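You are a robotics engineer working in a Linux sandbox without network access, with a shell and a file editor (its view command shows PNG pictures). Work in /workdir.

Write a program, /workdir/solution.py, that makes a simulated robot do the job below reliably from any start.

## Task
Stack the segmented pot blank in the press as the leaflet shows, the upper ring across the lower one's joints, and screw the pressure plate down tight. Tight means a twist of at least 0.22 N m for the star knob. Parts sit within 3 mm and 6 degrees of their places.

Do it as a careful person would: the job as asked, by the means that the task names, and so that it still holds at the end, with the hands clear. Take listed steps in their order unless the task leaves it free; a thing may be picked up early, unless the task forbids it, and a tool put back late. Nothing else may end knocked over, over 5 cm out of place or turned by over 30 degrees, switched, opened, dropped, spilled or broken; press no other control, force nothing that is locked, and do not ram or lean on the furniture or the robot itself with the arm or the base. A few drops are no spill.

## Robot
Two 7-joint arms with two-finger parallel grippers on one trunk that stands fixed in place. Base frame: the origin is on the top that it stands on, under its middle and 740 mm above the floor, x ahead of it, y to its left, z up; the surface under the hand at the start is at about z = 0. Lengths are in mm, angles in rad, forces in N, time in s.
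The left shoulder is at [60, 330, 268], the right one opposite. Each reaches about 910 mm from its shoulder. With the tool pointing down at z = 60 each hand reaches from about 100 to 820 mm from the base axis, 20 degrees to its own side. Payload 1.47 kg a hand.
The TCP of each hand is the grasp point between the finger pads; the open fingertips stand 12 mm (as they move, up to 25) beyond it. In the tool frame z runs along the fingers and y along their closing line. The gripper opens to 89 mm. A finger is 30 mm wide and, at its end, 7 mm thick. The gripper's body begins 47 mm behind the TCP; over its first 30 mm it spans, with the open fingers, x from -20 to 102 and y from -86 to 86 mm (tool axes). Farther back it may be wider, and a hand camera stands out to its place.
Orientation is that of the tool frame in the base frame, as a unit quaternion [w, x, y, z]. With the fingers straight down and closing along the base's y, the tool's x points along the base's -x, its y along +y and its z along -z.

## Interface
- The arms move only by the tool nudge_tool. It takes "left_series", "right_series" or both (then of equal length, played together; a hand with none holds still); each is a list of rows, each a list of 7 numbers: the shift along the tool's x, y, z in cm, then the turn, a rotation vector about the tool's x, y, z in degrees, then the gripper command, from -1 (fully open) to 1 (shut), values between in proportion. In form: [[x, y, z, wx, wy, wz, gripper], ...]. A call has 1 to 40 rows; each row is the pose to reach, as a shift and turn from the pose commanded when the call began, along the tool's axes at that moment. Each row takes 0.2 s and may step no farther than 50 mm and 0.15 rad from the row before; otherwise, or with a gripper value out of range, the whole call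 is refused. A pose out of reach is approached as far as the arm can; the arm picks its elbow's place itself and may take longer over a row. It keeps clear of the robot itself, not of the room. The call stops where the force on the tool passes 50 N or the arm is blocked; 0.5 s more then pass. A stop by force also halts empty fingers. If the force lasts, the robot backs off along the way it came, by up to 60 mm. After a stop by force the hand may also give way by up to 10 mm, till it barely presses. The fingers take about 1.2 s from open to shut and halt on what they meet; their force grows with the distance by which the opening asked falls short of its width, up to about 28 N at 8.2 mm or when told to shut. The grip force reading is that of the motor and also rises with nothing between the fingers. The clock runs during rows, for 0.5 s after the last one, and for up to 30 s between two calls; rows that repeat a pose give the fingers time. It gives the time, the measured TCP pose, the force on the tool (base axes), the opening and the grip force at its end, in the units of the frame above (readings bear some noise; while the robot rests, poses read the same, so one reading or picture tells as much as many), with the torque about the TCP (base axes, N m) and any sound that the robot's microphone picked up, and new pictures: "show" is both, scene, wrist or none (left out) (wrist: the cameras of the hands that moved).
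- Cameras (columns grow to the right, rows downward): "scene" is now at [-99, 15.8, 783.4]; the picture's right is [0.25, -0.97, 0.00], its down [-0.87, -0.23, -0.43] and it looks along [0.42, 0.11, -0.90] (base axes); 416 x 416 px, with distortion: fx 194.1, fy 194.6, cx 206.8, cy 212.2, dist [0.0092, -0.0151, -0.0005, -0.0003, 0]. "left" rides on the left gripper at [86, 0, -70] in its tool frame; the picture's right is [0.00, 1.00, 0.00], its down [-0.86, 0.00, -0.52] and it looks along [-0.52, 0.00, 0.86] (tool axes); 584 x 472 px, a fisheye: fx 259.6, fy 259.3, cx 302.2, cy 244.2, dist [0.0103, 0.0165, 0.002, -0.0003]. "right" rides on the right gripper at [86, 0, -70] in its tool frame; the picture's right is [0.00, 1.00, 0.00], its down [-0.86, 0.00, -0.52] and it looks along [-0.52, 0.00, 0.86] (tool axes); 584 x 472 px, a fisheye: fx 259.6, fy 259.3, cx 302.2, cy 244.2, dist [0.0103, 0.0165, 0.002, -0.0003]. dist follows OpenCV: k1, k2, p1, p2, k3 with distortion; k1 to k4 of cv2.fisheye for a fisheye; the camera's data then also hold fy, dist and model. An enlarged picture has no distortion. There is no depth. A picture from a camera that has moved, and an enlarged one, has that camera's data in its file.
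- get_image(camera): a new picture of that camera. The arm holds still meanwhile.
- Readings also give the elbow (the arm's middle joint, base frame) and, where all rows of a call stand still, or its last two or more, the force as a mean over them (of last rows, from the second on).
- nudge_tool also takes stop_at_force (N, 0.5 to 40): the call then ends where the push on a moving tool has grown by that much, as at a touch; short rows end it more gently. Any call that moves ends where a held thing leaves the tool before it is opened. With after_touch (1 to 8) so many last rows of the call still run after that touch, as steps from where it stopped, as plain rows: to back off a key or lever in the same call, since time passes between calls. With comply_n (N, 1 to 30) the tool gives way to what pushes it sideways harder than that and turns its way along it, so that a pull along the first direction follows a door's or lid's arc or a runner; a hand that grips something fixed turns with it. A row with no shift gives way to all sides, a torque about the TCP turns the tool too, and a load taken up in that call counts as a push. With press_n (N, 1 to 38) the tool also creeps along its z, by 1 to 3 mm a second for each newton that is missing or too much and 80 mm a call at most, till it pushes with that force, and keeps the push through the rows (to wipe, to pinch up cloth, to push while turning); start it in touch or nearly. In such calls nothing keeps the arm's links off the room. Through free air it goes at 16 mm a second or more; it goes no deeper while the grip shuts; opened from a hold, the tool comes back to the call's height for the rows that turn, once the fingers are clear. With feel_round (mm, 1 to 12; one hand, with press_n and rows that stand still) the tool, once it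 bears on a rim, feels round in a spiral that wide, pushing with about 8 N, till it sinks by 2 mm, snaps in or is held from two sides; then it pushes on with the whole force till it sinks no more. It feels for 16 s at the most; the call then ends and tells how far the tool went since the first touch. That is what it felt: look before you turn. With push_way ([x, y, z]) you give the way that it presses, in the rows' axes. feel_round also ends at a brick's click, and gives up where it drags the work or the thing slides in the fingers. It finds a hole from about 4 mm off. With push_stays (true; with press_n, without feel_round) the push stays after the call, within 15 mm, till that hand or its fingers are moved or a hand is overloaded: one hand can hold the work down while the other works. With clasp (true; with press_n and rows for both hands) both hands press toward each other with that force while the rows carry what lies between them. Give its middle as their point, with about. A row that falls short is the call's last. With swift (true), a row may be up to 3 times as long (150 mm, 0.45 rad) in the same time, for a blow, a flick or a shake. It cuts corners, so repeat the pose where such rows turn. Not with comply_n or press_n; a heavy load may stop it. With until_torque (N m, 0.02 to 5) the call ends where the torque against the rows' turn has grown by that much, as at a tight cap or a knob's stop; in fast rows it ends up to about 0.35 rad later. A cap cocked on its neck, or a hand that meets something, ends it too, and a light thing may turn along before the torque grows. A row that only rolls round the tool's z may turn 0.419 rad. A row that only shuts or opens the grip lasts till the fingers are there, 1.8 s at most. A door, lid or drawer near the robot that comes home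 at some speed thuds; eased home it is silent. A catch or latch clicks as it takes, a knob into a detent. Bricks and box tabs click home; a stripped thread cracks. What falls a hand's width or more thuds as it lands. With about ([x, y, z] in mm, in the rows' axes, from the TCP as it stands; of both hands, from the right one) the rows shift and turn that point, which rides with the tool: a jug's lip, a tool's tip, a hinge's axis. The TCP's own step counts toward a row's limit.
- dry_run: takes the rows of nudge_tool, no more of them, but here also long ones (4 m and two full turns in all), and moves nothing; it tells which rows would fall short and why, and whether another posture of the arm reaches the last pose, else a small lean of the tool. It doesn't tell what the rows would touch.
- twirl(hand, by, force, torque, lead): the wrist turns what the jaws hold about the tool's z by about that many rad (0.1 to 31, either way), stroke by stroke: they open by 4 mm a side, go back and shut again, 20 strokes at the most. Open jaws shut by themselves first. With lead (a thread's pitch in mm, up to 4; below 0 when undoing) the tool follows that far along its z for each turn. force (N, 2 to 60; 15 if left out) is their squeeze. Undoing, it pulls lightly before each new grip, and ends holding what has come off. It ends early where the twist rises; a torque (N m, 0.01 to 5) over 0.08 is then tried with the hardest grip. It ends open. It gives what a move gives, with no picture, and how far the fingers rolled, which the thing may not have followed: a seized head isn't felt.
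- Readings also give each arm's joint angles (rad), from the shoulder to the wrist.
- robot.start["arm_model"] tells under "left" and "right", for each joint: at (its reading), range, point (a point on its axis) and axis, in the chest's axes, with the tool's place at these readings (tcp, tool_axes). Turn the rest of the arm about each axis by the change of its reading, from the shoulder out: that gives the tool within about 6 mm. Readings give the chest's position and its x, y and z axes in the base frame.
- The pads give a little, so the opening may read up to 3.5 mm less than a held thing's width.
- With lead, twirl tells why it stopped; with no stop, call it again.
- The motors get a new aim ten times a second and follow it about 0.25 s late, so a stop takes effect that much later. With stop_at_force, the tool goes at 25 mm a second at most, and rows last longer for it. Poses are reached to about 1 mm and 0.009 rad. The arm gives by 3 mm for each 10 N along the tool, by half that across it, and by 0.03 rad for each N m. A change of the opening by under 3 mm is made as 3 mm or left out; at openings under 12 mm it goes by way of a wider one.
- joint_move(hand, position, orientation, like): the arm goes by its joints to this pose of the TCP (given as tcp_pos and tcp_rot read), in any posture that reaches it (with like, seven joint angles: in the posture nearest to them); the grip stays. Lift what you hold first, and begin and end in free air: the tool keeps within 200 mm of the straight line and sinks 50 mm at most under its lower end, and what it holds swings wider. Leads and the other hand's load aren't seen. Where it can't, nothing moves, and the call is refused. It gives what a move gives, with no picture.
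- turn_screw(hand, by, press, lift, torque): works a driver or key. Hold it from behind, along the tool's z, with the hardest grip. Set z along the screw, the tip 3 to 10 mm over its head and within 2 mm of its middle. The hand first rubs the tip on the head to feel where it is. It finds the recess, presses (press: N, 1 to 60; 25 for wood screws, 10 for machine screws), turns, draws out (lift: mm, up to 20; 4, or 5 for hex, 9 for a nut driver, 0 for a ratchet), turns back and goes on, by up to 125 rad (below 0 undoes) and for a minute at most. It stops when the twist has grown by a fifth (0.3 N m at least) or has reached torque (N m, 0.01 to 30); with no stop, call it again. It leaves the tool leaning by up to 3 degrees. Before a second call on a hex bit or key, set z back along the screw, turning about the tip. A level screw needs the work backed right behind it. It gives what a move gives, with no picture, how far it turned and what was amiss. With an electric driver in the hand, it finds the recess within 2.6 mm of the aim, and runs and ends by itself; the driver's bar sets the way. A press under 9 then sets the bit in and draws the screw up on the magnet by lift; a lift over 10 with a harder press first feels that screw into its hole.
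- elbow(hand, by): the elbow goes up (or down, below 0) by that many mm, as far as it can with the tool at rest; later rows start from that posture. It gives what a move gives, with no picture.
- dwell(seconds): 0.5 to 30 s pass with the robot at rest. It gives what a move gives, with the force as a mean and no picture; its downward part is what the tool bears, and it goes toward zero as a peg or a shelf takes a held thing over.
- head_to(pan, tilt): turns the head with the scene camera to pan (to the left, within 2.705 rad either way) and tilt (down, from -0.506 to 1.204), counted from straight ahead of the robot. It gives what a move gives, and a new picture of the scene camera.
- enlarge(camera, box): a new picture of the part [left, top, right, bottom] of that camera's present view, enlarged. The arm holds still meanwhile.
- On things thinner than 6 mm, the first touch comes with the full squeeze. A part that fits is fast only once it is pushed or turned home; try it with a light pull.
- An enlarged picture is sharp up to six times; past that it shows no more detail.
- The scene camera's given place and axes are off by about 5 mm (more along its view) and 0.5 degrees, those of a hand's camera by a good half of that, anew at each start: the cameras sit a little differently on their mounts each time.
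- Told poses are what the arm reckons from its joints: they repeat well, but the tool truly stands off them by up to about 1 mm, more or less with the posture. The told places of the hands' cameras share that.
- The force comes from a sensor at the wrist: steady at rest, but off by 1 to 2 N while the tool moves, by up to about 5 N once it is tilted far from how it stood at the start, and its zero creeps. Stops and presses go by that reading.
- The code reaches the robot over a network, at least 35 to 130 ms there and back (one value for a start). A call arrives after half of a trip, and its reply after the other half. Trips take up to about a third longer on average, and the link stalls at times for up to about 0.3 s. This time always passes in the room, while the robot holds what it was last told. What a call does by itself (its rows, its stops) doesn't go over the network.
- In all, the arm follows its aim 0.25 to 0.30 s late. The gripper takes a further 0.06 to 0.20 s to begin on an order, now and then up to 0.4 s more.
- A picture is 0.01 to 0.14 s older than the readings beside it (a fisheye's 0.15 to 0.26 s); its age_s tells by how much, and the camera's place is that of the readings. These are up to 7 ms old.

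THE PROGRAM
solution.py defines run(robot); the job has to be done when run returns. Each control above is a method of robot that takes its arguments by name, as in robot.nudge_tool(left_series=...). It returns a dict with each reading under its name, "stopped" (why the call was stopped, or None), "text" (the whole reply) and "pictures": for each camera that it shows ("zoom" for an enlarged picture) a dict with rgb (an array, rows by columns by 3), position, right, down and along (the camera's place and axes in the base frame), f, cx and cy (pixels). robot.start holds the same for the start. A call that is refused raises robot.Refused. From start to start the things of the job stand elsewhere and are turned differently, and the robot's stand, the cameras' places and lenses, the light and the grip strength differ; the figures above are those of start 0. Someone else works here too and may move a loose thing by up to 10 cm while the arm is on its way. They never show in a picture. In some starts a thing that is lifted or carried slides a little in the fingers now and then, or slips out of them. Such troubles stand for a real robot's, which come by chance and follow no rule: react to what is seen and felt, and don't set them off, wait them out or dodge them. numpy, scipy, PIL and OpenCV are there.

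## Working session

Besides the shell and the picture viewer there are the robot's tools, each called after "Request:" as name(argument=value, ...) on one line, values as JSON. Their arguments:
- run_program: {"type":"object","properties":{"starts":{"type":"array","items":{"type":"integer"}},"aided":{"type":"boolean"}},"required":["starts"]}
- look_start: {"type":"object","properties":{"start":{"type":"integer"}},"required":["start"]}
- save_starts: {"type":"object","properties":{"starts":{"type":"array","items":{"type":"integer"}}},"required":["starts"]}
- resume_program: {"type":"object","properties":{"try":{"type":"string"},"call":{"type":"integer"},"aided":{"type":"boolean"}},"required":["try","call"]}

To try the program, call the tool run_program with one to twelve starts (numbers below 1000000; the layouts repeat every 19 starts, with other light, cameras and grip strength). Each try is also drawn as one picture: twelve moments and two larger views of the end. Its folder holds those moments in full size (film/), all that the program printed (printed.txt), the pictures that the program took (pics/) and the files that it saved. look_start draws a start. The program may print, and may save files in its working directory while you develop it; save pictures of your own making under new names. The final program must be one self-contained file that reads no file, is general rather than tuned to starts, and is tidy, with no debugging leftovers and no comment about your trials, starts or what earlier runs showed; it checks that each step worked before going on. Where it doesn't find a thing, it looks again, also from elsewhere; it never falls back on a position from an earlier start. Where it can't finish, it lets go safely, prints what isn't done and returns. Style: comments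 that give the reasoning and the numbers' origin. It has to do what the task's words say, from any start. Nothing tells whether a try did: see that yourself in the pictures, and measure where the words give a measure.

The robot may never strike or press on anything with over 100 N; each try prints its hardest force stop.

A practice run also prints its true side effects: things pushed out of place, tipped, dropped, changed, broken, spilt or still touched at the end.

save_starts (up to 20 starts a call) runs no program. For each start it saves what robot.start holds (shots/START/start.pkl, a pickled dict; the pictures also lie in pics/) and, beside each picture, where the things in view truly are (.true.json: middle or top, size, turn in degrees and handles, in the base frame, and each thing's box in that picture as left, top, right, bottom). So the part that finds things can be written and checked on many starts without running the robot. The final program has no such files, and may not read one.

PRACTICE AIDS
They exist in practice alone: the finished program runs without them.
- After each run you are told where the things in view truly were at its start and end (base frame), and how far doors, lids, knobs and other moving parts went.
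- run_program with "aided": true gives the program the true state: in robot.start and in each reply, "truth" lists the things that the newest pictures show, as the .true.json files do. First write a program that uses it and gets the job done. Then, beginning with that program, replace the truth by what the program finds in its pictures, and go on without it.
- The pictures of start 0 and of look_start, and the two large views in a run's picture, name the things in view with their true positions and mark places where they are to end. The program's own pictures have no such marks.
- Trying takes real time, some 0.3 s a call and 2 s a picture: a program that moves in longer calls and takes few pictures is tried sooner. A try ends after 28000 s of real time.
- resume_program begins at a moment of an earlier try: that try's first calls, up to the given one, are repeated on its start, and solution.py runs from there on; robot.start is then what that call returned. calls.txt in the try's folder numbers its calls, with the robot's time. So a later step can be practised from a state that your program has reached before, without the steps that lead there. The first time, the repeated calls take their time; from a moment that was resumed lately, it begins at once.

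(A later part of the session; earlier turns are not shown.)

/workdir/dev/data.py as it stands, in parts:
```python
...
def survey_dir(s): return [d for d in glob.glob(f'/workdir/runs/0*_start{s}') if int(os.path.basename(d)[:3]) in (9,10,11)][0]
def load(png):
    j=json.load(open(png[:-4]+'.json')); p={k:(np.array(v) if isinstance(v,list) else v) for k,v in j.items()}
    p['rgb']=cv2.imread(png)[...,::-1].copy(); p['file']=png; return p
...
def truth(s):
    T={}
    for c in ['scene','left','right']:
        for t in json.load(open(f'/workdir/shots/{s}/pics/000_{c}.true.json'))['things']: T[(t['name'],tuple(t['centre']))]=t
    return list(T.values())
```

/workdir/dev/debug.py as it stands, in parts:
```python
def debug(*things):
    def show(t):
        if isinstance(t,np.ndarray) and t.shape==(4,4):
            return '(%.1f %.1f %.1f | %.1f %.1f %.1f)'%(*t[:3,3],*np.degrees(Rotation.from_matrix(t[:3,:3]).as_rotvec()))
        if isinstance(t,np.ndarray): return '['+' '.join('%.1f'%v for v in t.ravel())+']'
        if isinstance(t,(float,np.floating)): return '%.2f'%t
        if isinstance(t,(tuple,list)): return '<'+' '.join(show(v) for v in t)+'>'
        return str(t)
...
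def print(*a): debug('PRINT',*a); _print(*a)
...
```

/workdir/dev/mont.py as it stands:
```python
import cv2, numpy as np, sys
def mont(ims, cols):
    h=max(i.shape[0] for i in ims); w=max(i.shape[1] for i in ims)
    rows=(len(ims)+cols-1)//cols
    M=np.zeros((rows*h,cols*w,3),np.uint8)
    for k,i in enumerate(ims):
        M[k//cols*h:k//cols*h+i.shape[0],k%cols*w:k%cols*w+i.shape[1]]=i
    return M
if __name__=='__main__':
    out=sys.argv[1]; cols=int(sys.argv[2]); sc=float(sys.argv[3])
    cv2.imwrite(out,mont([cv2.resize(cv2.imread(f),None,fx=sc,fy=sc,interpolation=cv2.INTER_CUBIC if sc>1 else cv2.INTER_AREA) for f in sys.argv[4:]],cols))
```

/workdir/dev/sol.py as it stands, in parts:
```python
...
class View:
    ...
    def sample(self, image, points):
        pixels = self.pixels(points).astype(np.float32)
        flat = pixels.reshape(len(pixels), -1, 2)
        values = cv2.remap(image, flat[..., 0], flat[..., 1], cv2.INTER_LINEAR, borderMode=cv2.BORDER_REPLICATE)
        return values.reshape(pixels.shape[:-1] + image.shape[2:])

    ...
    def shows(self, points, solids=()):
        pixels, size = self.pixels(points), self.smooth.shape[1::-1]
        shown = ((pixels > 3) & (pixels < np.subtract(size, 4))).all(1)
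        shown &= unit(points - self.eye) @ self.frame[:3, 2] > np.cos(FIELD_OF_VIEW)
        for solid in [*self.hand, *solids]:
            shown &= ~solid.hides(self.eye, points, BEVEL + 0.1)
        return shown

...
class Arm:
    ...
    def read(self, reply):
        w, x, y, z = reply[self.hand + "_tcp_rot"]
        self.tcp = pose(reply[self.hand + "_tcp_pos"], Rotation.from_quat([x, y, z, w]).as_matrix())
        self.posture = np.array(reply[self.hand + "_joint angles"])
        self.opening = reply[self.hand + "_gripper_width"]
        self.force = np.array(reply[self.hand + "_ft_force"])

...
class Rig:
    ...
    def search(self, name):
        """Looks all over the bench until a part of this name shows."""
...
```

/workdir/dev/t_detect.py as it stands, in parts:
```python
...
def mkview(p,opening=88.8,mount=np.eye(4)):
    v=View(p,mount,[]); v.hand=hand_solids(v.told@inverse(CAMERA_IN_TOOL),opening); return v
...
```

View /tmp/m.png

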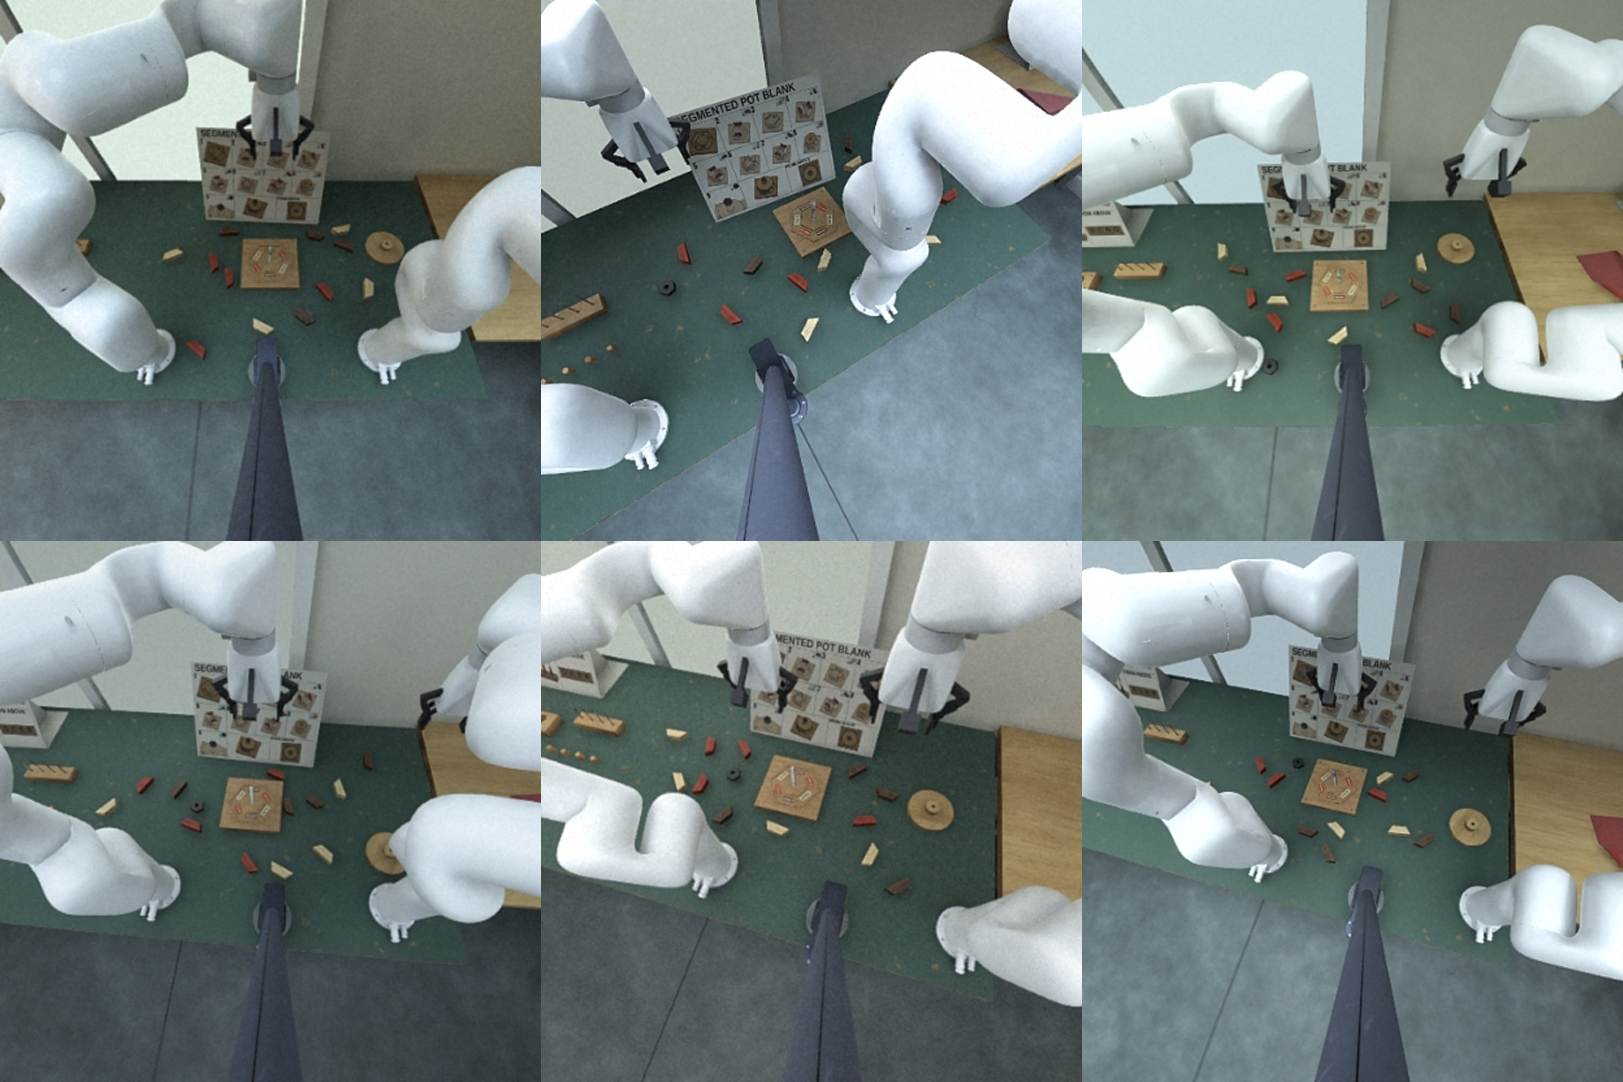

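View /workdir/runs/018_start10/film.png

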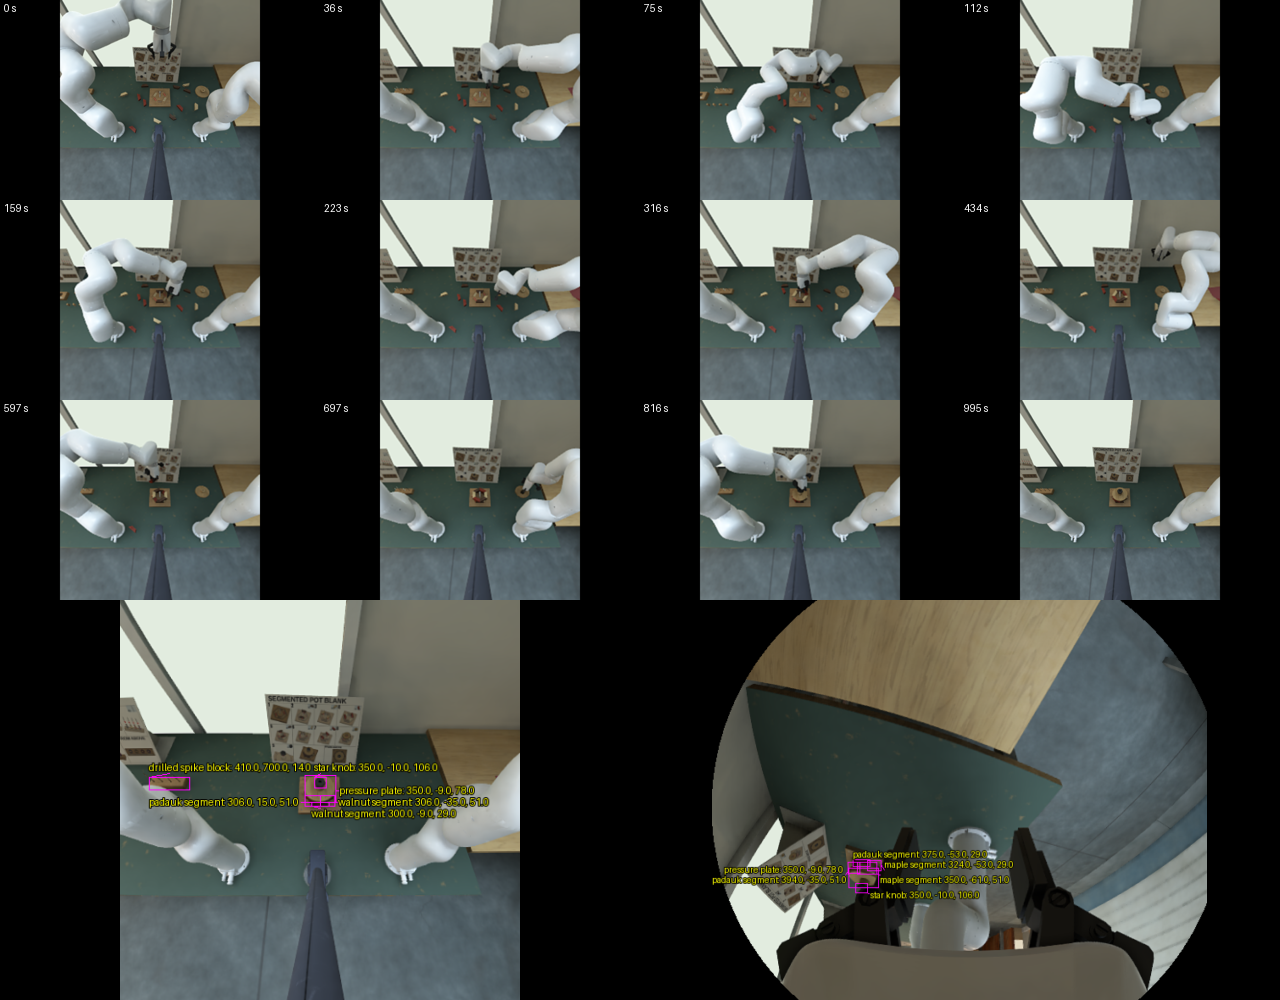

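```bash
cd /workdir && cat dev/data.py; sed -n 1,30p dev/t_detect.py; python dev/mont.py /tmp/m.png 3 0.95 runs/018_start10/pics/0{05_left,09_left,16_right,20_right}.png $(ls runs/018_start14/pics/*_right.png | sed -n 2,3p)
```

```text
import glob,json,cv2,numpy as np,pickle,os,re
def survey_dir(s): return [d for d in glob.glob(f'/workdir/runs/0*_start{s}') if int(os.path.basename(d)[:3]) in (9,10,11)][0]
def load(png):
    j=json.load(open(png[:-4]+'.json')); p={k:(np.array(v) if isinstance(v,list) else v) for k,v in j.items()}
    p['rgb']=cv2.imread(png)[...,::-1].copy(); p['file']=png; return p
def start(s): return pickle.load(open(f'/workdir/shots/{s}/start.pkl','rb'))
def truth(s):
    T={}
    for c in ['scene','left','right']:
        for t in json.load(open(f'/workdir/shots/{s}/pics/000_{c}.true.json'))['things']: T[(t['name'],tuple(t['centre']))]=t
    return list(T.values())
import sys,time; sys.path.insert(0,'/workdir/dev')
from data import *
from sol import *
np.set_printoptions(precision=2,suppress=True,linewidth=170)
def mkview(p,opening=88.8,mount=np.eye(4)):
    v=View(p,mount,[]); v.hand=hand_solids(v.told@inverse(CAMERA_IN_TOOL),opening); return v
def short(n): return {'pressure plate':'plate','star knob':'knob'}.get(n,n.split()[0])
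if __name__=='__main__':
  PR={}
  for s in range(19):
    T=truth(s); t0=time.time()
    V=[mkview(load(f)) for f in sorted(glob.glob(survey_dir(s)+'/pics/0*_[lr]*.png'))]
    press=find_press(V); t1=time.time()
    if press is None: print(s,'NO PRESS'); continue
    PR[s]=press
    leaf=find_leaflet(V,press); L=[t for t in T if t['name']=='leaflet'][0]; t2=time.time()
    print(s,'press',press[:2,3],round(np.degrees(azimuth(press[:3,0])),1),'leaf',None if leaf is None else (leaf[:2,3]-np.array(L['centre'][:2])+[96.5,0],round(np.degrees(azimuth(leaf[:3,0]))-L['yaw']-90)),end=' ')
    seen={}; false=[]
    P=level_pose(*(np.round((press[:2,3]-[0,40])/50)*50+[0,40]),0,0); PR[s]=P
    for h in 'lr':
        W=[v for v in V if v.lens['file'].split('_')[-1][0]==h]
        for v in W: v.mount=np.eye(4)
        fit_edges(W,PRESS,P,(1e-3,)*6,(8,5,3),mount_spreads=(3,3,3,.005,.005,.005))
    for k,v in enumerate(V):
        for p in find_parts(v,PRESS.at(press)+[LEAFLET.moved(leaf)]):
            i=int(np.argmin([norm(p.middle[:2]-t['centre'][:2]) for t in T])); t=T[i]
            e=norm(p.middle[:2]-t['centre'][:2]); da=np.degrees(wrap(azimuth(p.frame[:3,0])-np.radians(t['yaw']),p.shape.period))
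            if e>15 or short(t['name'])!=p.name: false.append((k,p.name,p.middle[:2].round().tolist(),round(p.doubt,1))); continue
            seen.setdefault(i,[]).append((p.doubt,e,da,p.flat))
    best=[min(v) for v in seen.values()]
```

View /tmp/m.png

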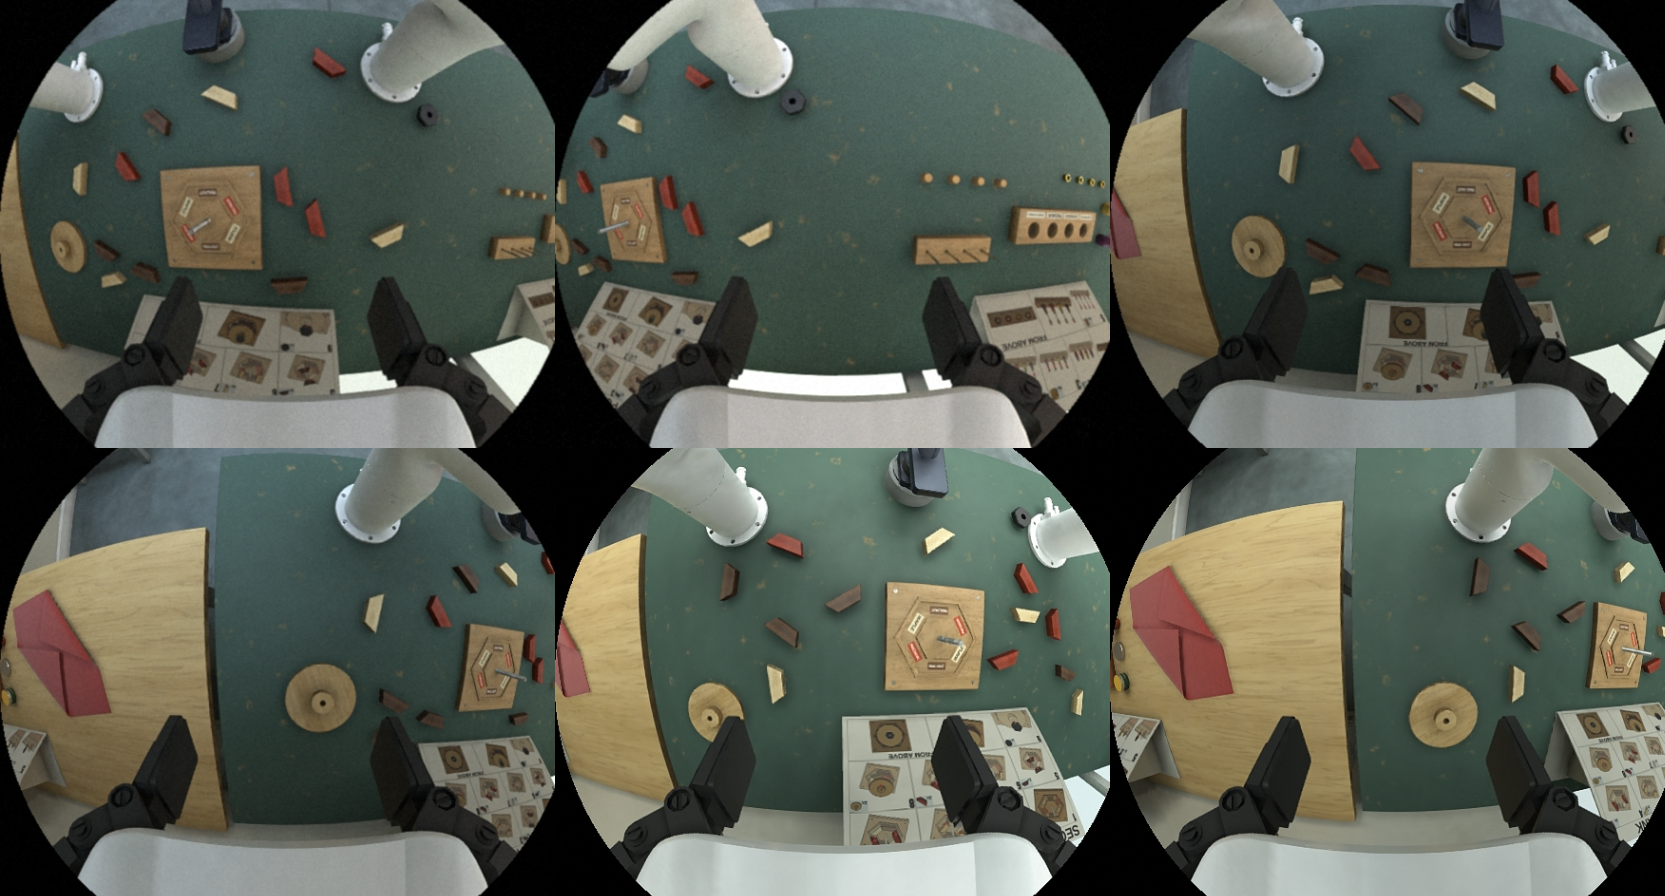

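```bash
cd /workdir && cat > dev/t_wall.py <<'EOF'
from replay import *
PR=pickle.load(open('dev/presses.pkl','rb'))
rows=[]
for s in range(19):
    T=truth(s); V=[mkview(load(f)) for f in sorted(glob.glob(survey_dir(s)+'/pics/0*_[lr]*.png'))]
    P=PR[s]; L=[t for t in T if t['name']=='leaflet'][0]
    xs,ys=np.arange(-200,900,3.),np.arange(-1100,1100,3.)
    pts=np.dstack([*np.meshgrid(xs,ys),np.zeros((len(ys),len(xs)))])
    g=np.zeros(pts.shape[:2]); n=g.copy()
    for v in V:
        c=v.sample(v.colours,pts); sh=v.shows(pts.reshape(-1,3)).reshape(g.shape)
        g+=sh*(np.abs(c[...,0])<0.1)*(np.abs(c[...,1])<0.15); n+=sh
    green=(g>0.5*n)&(n>0)
    back=[xs[np.nonzero(r)[0].max()] for r,y in zip(green,ys) if r.any() and abs(y-P[1,3])<450 and abs(y-L['centre'][1])>260]
    right=[ys[np.nonzero(c)[0].min()] for c,x in zip(green.T,xs) if c.any() and 200<x<500]
    front=[xs[np.nonzero(r)[0].min()] for r,y in zip(green,ys) if r.any() and 80<abs(y)<220]
    parts=np.array([t['centre'] for t in T if 'segment' in t['name'] or 'plate' in t['name'] or 'knob' in t['name']])
    print(s,P[:2,3],'leaf back',round(L['centre'][0]+96.5),'back',np.percentile(back,[30,50,80]),'right',np.median(right)-P[1,3],'parts x',parts[:,0].min().round(),parts[:,0].max().round(),'dy',(parts[:,1].min()-P[1,3]).round(),(parts[:,1].max()-P[1,3]).round())
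EOF
python dev/t_wall.py
```

```text
0 [350. 190.] leaf back 728 back [676.6 736.  739. ] right -600.0 parts x 104.0 456.0 dy -471.0 443.0
1 [350.  40.] leaf back 716 back [739. 742. 745.] right -597.0 parts x 103.0 467.0 dy -455.0 455.0
2 [ 350. -310.] leaf back 674 back [683.5 733.  742. ] right -598.0 parts x 64.0 563.0 dy -421.0 465.0
3 [350. 190.] leaf back 718 back [685.6 742.  745. ] right -600.0 parts x 127.0 464.0 dy -425.0 428.0
4 [350.  90.] leaf back 722 back [727.  731.5 736. ] right -599.0 parts x 121.0 522.0 dy -459.0 370.0
5 [350. 190.] leaf back 720 back [706. 739. 739.] right -597.0 parts x 129.0 458.0 dy -410.0 440.0
6 [350. -10.] leaf back 724 back [745. 745. 748.] right -598.0 parts x 65.0 557.0 dy -445.0 440.0
7 [350. 190.] leaf back 714 back [667.6 724.  742. ] right -597.0 parts x 72.0 539.0 dy -462.0 396.0
8 [350.  90.] leaf back 710 back [692.5 739.  742. ] right -596.0 parts x 180.0 519.0 dy -434.0 356.0
9 [350. 190.] leaf back 710 back [739. 739. 742.] right -594.0 parts x 129.0 548.0 dy -477.0 471.0
10 [350. -10.] leaf back 724 back [736. 739. 742.] right -601.0 parts x 65.0 486.0 dy -405.0 408.0
11 [ 350. -110.] leaf back 726 back [691.6 730.  742. ] right -597.0 parts x 18.0 504.0 dy -507.0 392.0
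12 [350. -10.] leaf back 718 back [745. 745. 748.] right -601.0 parts x 79.0 456.0 dy -429.0 427.0
13 [300.  40.] leaf back 652 back [688. 691. 697.] right -600.0 parts x 17.0 437.0 dy -484.0 475.0
14 [300.  40.] leaf back 640 back [592.6 691.  691. ] right -597.0 parts x 32.0 449.0 dy -430.0 437.0
15 [350.  90.] leaf back 688 back [680.5 742.  742. ] right -596.0 parts x 126.0 560.0 dy -487.0 449.0
16 [350. 190.] leaf back 724 back [730. 730. 736.] right -597.0 parts x 143.0 495.0 dy -457.0 437.0
17 [350.  90.] leaf back 724 back [736. 742. 742.] right -599.0 parts x 131.0 558.0 dy -426.0 466.0
18 [350. 190.] leaf back 698 back [673.6 751.  751. ] right -600.0 parts x 89.0 570.0 dy -464.0 428.0
```

```bash
cd /workdir && cat > dev/show.sh <<'EOF'
#!/bin/bash
# show.sh run t0 t1
awk -v a=$2 -v b=$3 '$1>=a && $1<=b' /workdir/runs/$1/debug.txt | sed 's/STOP nudge_tool stopped in row/STOP/; s/ (left hand)//; s/ (right hand)//; s/segment of the //; s/ ring//; s/REFUSED it found no way there; nothing moved/REF/' | cut -c1-${4:-200}
EOF
chmod +x dev/show.sh; for s in 6 17; do echo == $s; grep -n "review\|PRINT" runs/018_start$s/debug.txt | sed 's/segment of the //' | cut -c1-150; done
```

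```text
== 6
32:148 PRINT At the first maple lower ring: the fingers missed the maple.
82:297 review first walnut lower ring (0.8 -0.1 -0.0 | 0.0 0.0 -0.3) 2.54
83:297 review second walnut lower ring (-0.1 -0.4 -0.0 | -0.0 -0.0 -0.3) 2.41
84:297 review first maple lower ring (0.2 -0.2 -0.0 | 0.0 -0.0 -0.1) 2.84
85:297 review second maple lower ring (-1.1 0.1 -0.0 | -0.0 0.0 -0.2) 3.60
86:297 review first padauk lower ring (-1.1 -0.7 -0.0 | 0.0 -0.0 0.5) 2.81
87:297 review second padauk lower ring (-1.3 0.3 -0.0 | -0.0 0.0 -0.3) 2.61
89:306 PRINT At the first walnut upper ring: the walnut is not where it was.
133:467 review first walnut upper ring (0.0 -1.7 -0.0 | 0.0 0.0 -0.3) 2.18
134:467 PRINT The first walnut upper ring is out of place.
135:467 review second walnut upper ring (-0.8 0.4 -0.0 | -0.0 -0.0 -0.3) 2.20
136:467 review first maple upper ring (-2.6 -0.4 -0.0 | 0.0 -0.0 -0.4) 2.56
137:467 PRINT The first maple upper ring is out of place.
190:617 PRINT At the second padauk upper ring: the padauk slipped out of the fingers.
203:667 review first walnut upper ring (0.9 -0.6 -0.0 | 0.0 0.0 -0.4) 2.44
204:667 review second walnut upper ring (0.8 0.5 -0.0 | -0.0 -0.0 -0.2) 2.41
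205:667 review first maple upper ring (0.0 0.0 -0.0 | 0.0 -0.0 -0.3) 3.07
206:667 review second maple upper ring (0.2 -0.1 -0.0 | -0.0 0.0 -0.5) 3.62
207:667 review first padauk upper ring (-1.2 0.2 -0.0 | -0.0 -0.0 -0.2) 2.76
208:667 review second padauk upper ring (-1.1 -0.1 -0.0 | 0.0 0.0 -0.3) 2.33
229:908 PRINT The blank is stacked and the knob is tight.
== 17
52:212 PRINT At the first padauk lower ring: the right arm was stopped on its way (stopped (right hand): the force on the tool passed its limit at 50 
55:213 PRINT At the first padauk lower ring: the right arm was stopped on its way (stopped (right hand): the force on the tool passed its limit at 50 
79:295 review first walnut lower ring (0.2 -0.1 -0.0 | 0.0 0.0 0.2) 2.35
80:295 review second walnut lower ring (1.0 -0.2 -0.0 | -0.0 -0.0 0.1) 2.46
81:295 review first maple lower ring (-0.2 -0.2 -0.0 | 0.0 -0.0 -0.0) 3.23
82:295 review second maple lower ring (0.4 0.3 -0.0 | -0.0 0.0 0.2) 2.65
83:295 review first padauk lower ring (-0.6 0.4 -0.0 | -0.0 -0.0 0.1) 2.46
84:295 review second padauk lower ring (-0.1 0.3 -0.0 | 0.0 0.0 0.5) 2.48
97:350 review first walnut upper ring (1.5 -1.5 -0.0 | 0.0 -0.0 0.1) 2.14
98:350 PRINT The first walnut upper ring is out of place.
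130:461 review first walnut upper ring (-0.2 -0.2 -0.0 | 0.0 -0.0 -0.0) 2.21
131:461 review second walnut upper ring (2.3 -0.2 -0.0 | -0.0 0.0 0.1) 2.34
132:461 PRINT The second walnut upper ring is out of place.
199:682 review first walnut upper ring (0.9 -0.1 -0.0 | 0.0 -0.0 0.0) 2.53
200:682 review second walnut upper ring (1.6 -0.5 -0.0 | -0.0 0.0 0.1) 2.34
201:682 review first maple upper ring (-0.3 0.3 -0.0 | 0.0 -0.0 0.3) 3.64
202:682 review second maple upper ring (0.2 0.6 -0.0 | -0.0 0.0 1.0) 2.55
203:682 review first padauk upper ring (-0.9 0.2 -0.0 | -0.0 -0.0 0.2) 2.39
204:682 review second padauk upper ring (-0.3 0.1 -0.0 | 0.0 0.0 0.3) 2.88
226:933 PRINT The blank is stacked and the knob is tight.
```

```bash
cd /workdir && cat > dev/stats.py <<'EOF'
import sys,re,glob,numpy as np
np.set_printoptions(precision=2,suppress=True,linewidth=170)
R={'lower':[],'upper':[]}; Q=[]
for d in sorted(sum([glob.glob(f'/workdir/runs/{r}_start*') for r in sys.argv[1:]],[])):
    seen={}; info={}; fill=None
    for l in open(d+'/debug.txt'):
        if ' FILL ' in l: fill=l.split(' FILL ')[1].strip()
        m=re.search(r' pick \w+ (\w+) <(\S+) (\S+)',l)
        if m: pick=m.groups()
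        m=re.search(r'line up .* slid \((.*?)\) (\S+)',l)
        if m: slid=[float(x) for x in m[1].replace('|','').split()]; cl=float(m[2])
        m=re.search(r'\d+     press \((\S+) (\S+)',l)
        if m: pr=[float(m[1]),float(m[2])]
        m=re.search(r'\d+ in \[(.*?)\]',l)
        if m: inn=[float(x) for x in m[1].split()]; pr0=pr
        m=re.search(r'\d+ placed \((.*?)\) (\S+)',l)
        if m: info[fill]=(pick,slid,cl,pr0,inn,[float(x) for x in m[1].replace('|','').split()],pr); seen.pop(fill,None)
        m=re.search(r'review (.*?) \((.*?)\) (\S+)',l)
        if m and m[1] not in seen:
            v=[float(x) for x in m[2].replace('|','').split()]; seen[m[1]]=v
            ring='upper' if 'upper' in m[1] else 'lower'; R[ring].append([v[0],-v[1]+0.7*(ring=='upper'),v[5]])
            i=info[m[1]]; e=np.hypot(*R[ring][-1][:2])
            Q.append((e,d.split('/')[-1],m[1].replace('segment of the ',''),np.array(R[ring][-1]),*i))
for k,v in R.items():
    v=np.array(v); print(k,len(v),'tan/rad/deg mean',v.mean(0),'std',v.std(0),'max',np.abs(v).max(0),'norm pct',np.percentile(np.hypot(v[:,0],v[:,1]),[50,90,97,100]))
for q in sorted(Q,key=lambda q:-q[0])[:14]: print('%.1f'%q[0],*q[1:4],*q[4],'slid',q[5][:3],q[6],'press',q[7],'in',q[8][:2],'look',q[9][:2],q[10])
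for lean in ('0.00','0.28','-0.28'):
  for side in ('0.00','3.14'):
    v=np.array([q[3] for q in Q if q[4][1:]==(side,lean) and 'upper' in q[2]])
    if len(v): print('upper',side,lean,len(v),v.mean(0),v.std(0))
for side in ('0.00','3.14'):
    v=np.array([q[3] for q in Q if q[4][1]==side and 'lower' in q[2]]); print('lower',side,len(v),v.mean(0),v.std(0))
EOF
python dev/stats.py 018
```

```text
lower 72 tan/rad/deg mean [-0.25  0.04 -0.02] std [0.68 0.3  0.24] max [1.4 0.8 0.8] norm pct [0.71 1.21 1.33 1.43]
upper 76 tan/rad/deg mean [ 0.05  0.83 -0.05] std [1.   0.52 0.29] max [2.6 2.4 1. ] norm pct [1.3  1.86 2.45 2.82]
2.8 018_start6 first maple upper ring [-2.6  1.1 -0.4] left 3.14 0.28 slid [-0.2, -0.1, -0.1] 1.94 press [1.1, -0.1] in [-0.3, 0.2] look [-2.0, -0.5] [-0.3, 0.1]
2.7 018_start17 first walnut upper ring [1.5 2.2 0.1] right 0.00 0.00 slid [0.1, 0.0, -2.0] 2.26 press [-0.1, 0.4] in [-0.6, -0.6] look [1.5, -1.1] [-0.0, 0.3]
2.5 018_start17 second walnut upper ring [2.3 0.9 0.1] right 3.14 0.00 slid [0.2, -0.0, 1.2] 1.72 press [-0.4, -0.2] in [-0.6, 0.9] look [2.0, -0.6] [-0.3, -0.2]
2.4 018_start6 first walnut upper ring [ 0.   2.4 -0.3] left 0.00 0.00 slid [0.0, -0.1, -0.4] 2.11 press [-0.6, 0.5] in [-0.2, -0.1] look [0.6, -1.1] [-0.3, 0.6]
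2.1 018_start3 second padauk upper ring [-1.7  1.2  0.2] left 3.14 0.00 slid [0.1, -0.2, 0.9] 1.73 press [0.3, -0.2] in [0.1, -0.0] look [0.9, -0.9] [0.3, -0.1]
2.1 018_start7 second padauk upper ring [-1.7  1.2 -0.2] left 3.14 0.00 slid [0.1, -0.1, 0.6] 1.62 press [0.5, 0.3] in [-0.2, -0.0] look [-1.5, -1.0] [0.6, 0.2]
2.0 018_start17 second walnut upper ring [1.6 1.2 0.1] right 3.14 0.00 slid [-0.1, 0.2, -0.4] 1.77 press [-0.5, -0.1] in [0.3, 0.0] look [-0.3, -0.9] [-0.2, -0.1]
1.9 018_start0 second walnut upper ring [ 1.8  0.5 -0.2] right 3.14 0.28 slid [0.0, 0.1, -0.1] 1.61 press [-0.5, -0.7] in [0.3, 0.1] look [0.5, -1.1] [-0.5, -0.7]
1.9 018_start3 second walnut upper ring [1.5 1.1 0.3] left 0.00 0.28 slid [-0.1, 0.0, -0.7] 1.69 press [0.2, 0.2] in [-0.5, -0.9] look [-0.2, -0.3] [0.2, 0.0]
1.9 018_start7 second walnut upper ring [ 1.1  1.5 -0.3] right 0.00 0.00 slid [0.1, 0.2, -1.8] 1.91 press [0.3, -0.1] in [-0.3, -0.6] look [1.7, 0.2] [0.3, 0.2]
1.8 018_start0 first padauk upper ring [-1.7  0.7 -0.3] left 0.00 0.00 slid [-0.1, -0.1, 0.9] 1.7 press [0.0, -0.2] in [-0.3, 0.1] look [-1.7, 0.1] [0.1, -0.1]
1.8 018_start7 first walnut upper ring [ 1.6  0.9 -0.2] left 3.14 0.00 slid [0.0, -0.1, -0.2] 1.97 press [0.9, 0.9] in [-0.1, -0.3] look [0.2, -1.1] [0.7, 0.6]
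1.8 018_start11 second maple upper ring [1.8 0.2 0.2] left 3.14 0.28 slid [0.0, 0.0, 0.2] 1.93 press [-0.3, -0.0] in [0.2, 0.2] look [1.4, 0.0] [-0.3, -0.3]
1.7 018_start14 first walnut upper ring [ 1.3  1.1 -0.2] right 0.00 0.00 slid [0.0, -0.1, -0.3] 2.34 press [-0.1, 0.4] in [0.4, 0.4] look [0.3, -0.4] [0.0, 0.1]
upper 0.00 0.00 33 [-0.02  0.74 -0.1 ] [0.93 0.58 0.27]
upper 3.14 0.00 29 [ 0.03  0.9  -0.02] [0.99 0.46 0.23]
upper 0.00 0.28 4 [ 0.55  1.02 -0.03] [0.85 0.36 0.19]
upper 3.14 0.28 6 [0.15 0.9  0.02] [1.48 0.46 0.31]
upper 0.00 -0.28 1 [-0.6  1.   0.2] [0. 0. 0.]
upper 3.14 -0.28 3 [0.47 0.73 0.03] [0.38 0.49 0.68]
lower 0.00 36 [-0.5   0.05 -0.  ] [0.59 0.32 0.24]
lower 3.14 36 [-0.01  0.04 -0.04] [0.67 0.29 0.24]
```

```bash
cd /workdir && cat > dev/t_true18.py <<'EOF'
import numpy as np,re
np.set_printoptions(precision=2,suppress=True,linewidth=170)
D={0:((350,190),[(394,216),(306,164),(350,139),(349,241),(393,163),(305,214)]),
1:((350,40),[(395,66),(306,14),(351,91),(350,-10),(305,66),(394,14)]),
2:((350,-310),[(395,-285),(306,-336),(350,-360),(350,-259),(394,-335),(307,-285)]),
3:((350,190),[(305,165),(394,215),(350,139),(350,242),(395,165),(307,216)]),
5:((350,190),[(305,165),(394,215),(350,241),(348,139),(306,215),(395,164)]),
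6:((350,-10),[(306,-34),(394,17),(350,41),(350,-61),(395,-35),(306,16)]),
7:((350,190),[(394,215),(306,163),(350,139),(350,241),(395,164),(307,216)]),
10:((350,-10),[(395,16),(306,-35),(350,-61),(350,41),(394,-35),(306,15)]),
11:((350,-110),[(307,-135),(395,-84),(352,-160),(352,-59),(395,-135),(307,-84)]),
14:((300,40),[(344,66),(256,15),(301,-11),(301,92),(256,66),(344,14)]),
17:((350,90),[(306,65),(395,115),(350,39),(350,140),(394,64),(306,115)]),
18:((350,190),[(393,216),(305,164),(351,139),(350,242),(307,216),(395,165)])}
A=[]
for s,(c,P) in D.items():
    txt=open(f'/workdir/runs/018_start{s}/debug.txt').read()
    yaw=float(re.search(r'calibrated \w+ \d \(.*? (\S+)\)',txt)[1])
    rev={m[1]:(float(m[2]),-float(m[3])+0.7) for m in re.finditer(r'review (\w+ \w+) segment of the upper ring \((\S+) (\S+)',txt)}
    for i,p in enumerate(P):
        d=np.subtract(p,c); a=np.round((np.degrees(np.arctan2(d[1],d[0]))-30)/60)*60+30; r=np.radians(a)
        tan=d@[-np.sin(r),np.cos(r)]; rad=d@[np.cos(r),np.sin(r)]-50
        w=['walnut','maple','padauk'][i//2]; first=((a-yaw+15)%360)<180
        A.append((i//2,tan,rad,*rev[('first ' if first else 'second ')+w]))
A=np.array(A)
for w in range(3):
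    B=A[A[:,0]==w]; print(w,'true',B[:,1:3].mean(0),B[:,1:3].std(0),'review',B[:,3:].mean(0),B[:,3:].std(0),'diff',(B[:,3:]-B[:,1:3]).mean(0),(B[:,3:]-B[:,1:3]).std(0))
print(np.sort(np.hypot(A[:,1],A[:,2]))[-12:])
EOF
python dev/t_true18.py
```

```text
0 true [-0.01  1.09] [0.69 0.62] review [1.03 0.85] [0.41 0.5 ] diff [ 1.03 -0.25] [0.78 0.29]
1 true [-0.04  0.96] [0.84 0.54] review [0.03 0.82] [0.65 0.38] diff [ 0.07 -0.14] [0.38 0.33]
2 true [-0.08  0.95] [0.8  0.59] review [-0.81  0.68] [0.57 0.54] diff [-0.73 -0.27] [0.73 0.29]
[1.97 1.97 1.97 2.   2.   2.   2.02 2.12 2.12 2.24 2.24 2.24]
```

```bash
cd /workdir && echo == 10; dev/show.sh 018_start10 180 330; echo == 11; grep -n PRINT runs/018_start11/debug.txt | cut -c1-60
```

```text
== 10
191 pick maple right <0.00 0.28 0.00 None> 41.00 0.57 (127.0 17.0 0.0 | -0.0 -0.0 61.8) 3.64
200 gripped 24.00 [0.3 0.5 -0.3] [-0.2 -0.2 0.7]
208 line up second maple lower slid (-0.0 -0.1 1.0 | 0.1 -0.2 0.1) 1.77
208     press (-0.3 -0.1 -0.0 | 0.0 -0.0 0.0) 0.71
211 out [0.7 0.2 -0.1] [-0.1 -0.1 -0.3]
215 in [0.5 -0.0 5.8] [0.0 0.0 -0.6]
217 STOP 6: F 9 <[372.0 36.9 58.3] [-0.6 -0.3 0.1]>
219 STOP 5: F 6 <[371.8 36.9 58.0] [-1.0 -0.4 0.3]>
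219 down [-0.0 0.5 3.2] [-1.0 -0.4 0.3]
219 PRINT At the second maple lower: the second maple segment of the lower ring does not go down.
228 STOP 8: F 9 <[355.3 -183.8 37.5] [-0.4 -0.2 0.6]>
229 STOP 2: F 3 <[355.2 -183.7 37.5] [-0.8 -0.3 0.9]>
229 put aside (360.0 -186.3 -0.0 | 0.0 0.0 149.8) [-0.2 0.1 0.7]
248     press (0.0 0.0 0.0 | -0.0 -0.0 -0.0) 0.86
248 review first walnut lower (-0.8 0.3 -0.0 | 0.0 -0.0 -0.8) 2.46
248 review second walnut lower (-0.3 0.7 -0.0 | -0.0 0.0 0.3) 2.19
248 review first maple lower (-0.9 0.4 -0.0 | -0.0 -0.0 -0.2) 3.05
248 FILL second maple lower
255 pick maple right <3.14 0.28 0.00 None> 41.00 0.17 (361.6 -187.1 0.0 | -0.0 0.0 149.4) 3.59
261 gripped 24.00 [0.4 0.1 -0.1] [0.0 -0.5 0.6]
269 line up second maple lower slid (-0.0 -0.1 0.3 | 0.0 -0.2 -0.1) 2.13
269     press (-0.3 0.1 -0.0 | -0.0 0.0 -0.1) 0.70
272 out [-0.6 0.3 0.3] [0.2 -0.7 0.0]
276 in [0.1 -0.4 6.2] [-0.1 -0.2 -0.2]
278 STOP 8: F 8 <[380.5 31.0 55.8] [-0.1 -0.6 0.9]>
278 down [-0.3 -0.1 0.2] [-0.1 -0.6 0.9]
279 open 28.10 [-0.1 -0.4 0.4]
283     press (-0.2 -0.1 -0.0 | -0.0 -0.0 -0.0) 0.83
283 placed (0.3 -0.3 -0.0 | 0.0 0.0 0.0) 1.79 0.16
283 FILL first padauk lower
290 pick padauk right <0.00 0.28 0.00 None> 41.00 0.22 (351.3 180.6 -0.0 | 0.0 0.0 -164.7) 2.75
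296 gripped 0.00 [0.2 -0.1 -0.1] [0.2 -0.1 0.0]
298 PRINT At the first padauk lower: the fingers missed the padauk.
299 FILL first padauk lower
302 pick padauk right <0.00 0.28 0.00 None> 41.00 0.28 (294.3 124.0 -0.0 | -0.0 0.0 -171.4) 2.75
308 gripped 24.00 [-0.2 -0.3 -0.0] [0.0 -0.3 0.0]
316 line up first padauk lower slid (0.0 -0.0 -0.1 | 0.1 0.1 0.1) 1.95
316     press (-0.5 0.2 -0.0 | 0.0 -0.0 0.0) 0.81
319 out [0.1 -0.2 -0.2] [-0.2 -0.3 0.4]
323 in [-0.9 0.9 5.5] [-0.1 -0.5 0.0]
326 STOP 9: F 9 <[380.0 -50.1 55.8] [-0.3 -0.6 1.0]>
326 down [-0.6 0.4 -0.1] [-0.3 -0.6 1.0]
327 open 28.10 [-0.2 -0.5 0.2]
== 11
95:318 PRINT At the first walnut segment of the upper ring: 
216:829 PRINT The blank is stacked and the knob is tight.
```

```bash
cd /workdir && dev/show.sh 018_start11 290 385; echo; grep -h " down " runs/018_start*/debug.txt | awk '{print $5}' | tr -d ']' | sort -n | tr '\n' ' '; echo;  grep -h "slid" runs/018_start*/debug.txt | sed 's/.*slid (//' | awk '{print $3}' | sort -n | tr '\n' ' '; echo; grep -h "slid" runs/018_start*/debug.txt | awk '{print $NF}' | sort -n | head -30| tr '\n' ' '
```

```text
291 pick walnut right <3.14 0.00 0.00 None> 41.00 0.00 (466.1 -279.2 0.0 | -0.0 0.0 -121.7) 2.16
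300 gripped 24.00 [0.8 0.3 -0.1] [0.2 0.3 0.3]
308 line up first walnut upper slid (-0.0 -0.0 3.5 | -0.0 0.1 -0.0) 1.59
308     press (0.1 0.1 -0.0 | 0.0 0.0 -0.0) 0.89
311 STOP 8: F 8 <[397.7 -82.5 78.7] [-0.2 -0.1 0.9]>
312 out [-0.1 0.3 1.4] [0.1 0.8 2.3]
315 in [-0.1 -0.2 3.3] [1.4 0.0 3.0]
317 STOP 3: F 4 <[394.7 -85.1 78.8] [0.0 0.3 1.7]>
318 STOP 4: F 6 <[394.2 -84.7 78.8] [-0.1 -0.1 1.3]>
318 down [-0.9 -0.0 3.6] [-0.1 -0.1 1.3]
318 PRINT At the first walnut upper: the first walnut segment of the upper ring does not go down.
327 STOP 7: F 9 <[420.5 92.1 38.7] [0.0 0.0 0.8]>
328 STOP 3: F 5 <[420.5 92.3 38.6] [-0.1 -0.2 0.9]>
328 put aside (420.0 92.2 -0.0 | 0.0 0.0 120.1) [0.5 0.1 3.4]
344     press (-0.1 0.1 0.0 | 0.0 -0.0 -0.0) 0.83
344 review first walnut lower (1.3 0.3 0.0 | 0.0 -0.0 0.5) 2.25
344 review second walnut lower (-0.1 -0.6 -0.0 | -0.0 0.0 -0.2) 2.42
344 review first maple lower (0.8 0.0 -0.0 | 0.0 -0.0 0.1) 2.75
344 review second maple lower (-1.1 0.3 -0.0 | -0.0 0.0 -0.2) 3.06
344 review first padauk lower (-0.5 -0.4 -0.0 | -0.0 -0.0 0.1) 2.59
344 review second padauk lower (-1.1 0.6 -0.0 | -0.0 0.0 0.6) 2.49
344 FILL first walnut upper
350 pick walnut right <0.00 0.00 0.00 None> 41.00 0.00 (420.0 93.7 -0.0 | 0.0 -0.0 120.5) 2.37
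359 gripped 24.00 [-0.1 -0.3 -0.3] [0.5 0.3 0.1]
366 line up first walnut upper slid (-0.0 -0.1 -0.5 | -0.0 -0.1 -0.4) 2.25
366     press (-0.4 0.1 -0.0 | 0.0 -0.0 0.0) 0.82
369 out [0.0 0.4 0.1] [0.5 0.9 0.3]
370 in [-0.2 -0.1 1.8] [0.2 0.4 0.0]
372 down [0.3 0.1 -0.7] [0.7 0.6 2.4]
373 open 28.80 [0.4 0.6 0.1]
376     press (-0.2 0.3 -0.0 | 0.0 0.0 0.0) 0.68
376 placed (0.4 -0.1 -0.0 | 0.0 0.0 0.4) 1.46 0.30
376 FILL second walnut upper
382 pick walnut right <3.14 0.00 0.00 None> 41.00 0.48 (330.1 -279.7 -0.0 | -0.0 -0.0 -80.2) 2.23

-2.1 -2.1 -2.1 -1.9 -1.3 -1.3 -1.2 -1.1 -1.1 -1.1 -1.1 -1.1 -1.0 -1.0 -1.0 -1.0 -1.0 -1.0 -1.0 -0.9 -0.9 -0.9 -0.9 -0.8 -0.8 -0.8 -0.8 -0.8 -0.8 -0.7 -0.7 -0.7 -0.7 -0.7 -0.6 -0.6 -0.6 -0.6 -0.6 -0.6 -0.6 -0.6 -0.6 -0.6 -0.6 -0.6 -0.6 -0.5 -0.5 -0.5 -0.5 -0.5 -0.5 -0.5 -0.5 -0.5 -0.5 -0.4 -0.4 -0.4 -0.4 -0.4 -0.3 -0.3 -0.3 -0.3 -0.2 -0.2 -0.2 -0.2 -0.2 -0.2 -0.2 -0.2 -0.1 -0.1 -0.1 -0.1 -0.1 -0.1 -0.1 -0.1 -0.0 -0.0 -0.0 0.0 0.0 0.0 first first second second second 0.1 0.1 0.1 0.1 0.1 0.1 0.2 0.2 0.2 0.2 0.2 0.2 0.2 0.2 0.2 0.2 0.2 0.3 0.3 0.3 0.3 0.4 0.4 0.4 0.4 0.4 0.4 0.5 0.5 0.5 0.5 0.5 0.5 0.5 0.5 0.6 0.6 0.6 0.6 0.6 0.7 0.7 0.7 0.7 0.7 0.8 0.9 0.9 0.9 0.9 0.9 1.0 1.1 1.1 1.2 1.2 1.2 1.2 1.3 1.3 1.4 1.4 1.5 1.6 1.7 1.8 1.8 2.0 2.0 2.4 2.5 2.8 3.2 3.6 
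-5.7 -5.0 -4.7 -4.5 -3.3 -2.4 -2.3 -2.1 -2.1 -2.1 -2.0 -2.0 -1.9 -1.8 -1.6 -1.4 -1.4 -1.4 -1.4 -1.3 -1.3 -1.3 -1.2 -1.2 -1.2 -1.2 -1.1 -1.1 -1.1 -1.1 -1.0 -1.0 -1.0 -1.0 -1.0 -0.9 -0.9 -0.9 -0.9 -0.9 -0.9 -0.9 -0.9 -0.9 -0.8 -0.8 -0.8 -0.8 -0.8 -0.8 -0.8 -0.8 -0.8 -0.8 -0.8 -0.7 -0.7 -0.7 -0.7 -0.7 -0.7 -0.7 -0.7 -0.6 -0.6 -0.6 -0.6 -0.5 -0.5 -0.5 -0.5 -0.5 -0.5 -0.4 -0.4 -0.4 -0.4 -0.4 -0.4 -0.4 -0.3 -0.3 -0.3 -0.3 -0.3 -0.3 -0.3 -0.3 -0.3 -0.2 -0.2 -0.2 -0.2 -0.2 -0.2 -0.2 -0.2 -0.2 -0.1 -0.1 -0.1 -0.1 -0.1 -0.1 -0.1 -0.1 -0.1 -0.1 -0.1 -0.1 -0.1 -0.1 -0.1 -0.0 -0.0 -0.0 -0.0 -0.0 0.0 0.0 0.0 0.0 0.0 0.1 0.1 0.1 0.1 0.1 0.1 0.1 0.2 0.2 0.2 0.3 0.3 0.3 0.3 0.3 0.3 0.3 0.4 0.4 0.4 0.4 0.4 0.4 0.4 0.5 0.5 0.5 0.6 0.6 0.6 0.6 0.6 0.6 0.7 0.7 0.7 0.8 0.8 0.9 0.9 0.9 0.9 1.0 1.0 1.0 1.0 1.1 1.2 1.2 1.3 1.5 3.5 
1.32 1.41 1.49 1.53 1.55 1.56 1.57 1.57 1.57 1.58 1.59 1.59 1.60 1.60 1.61 1.61 1.62 1.62 1.63 1.63 1.63 1.64 1.65 1.65 1.66 1.67 1.67 1.68 1.68 1.69 
```

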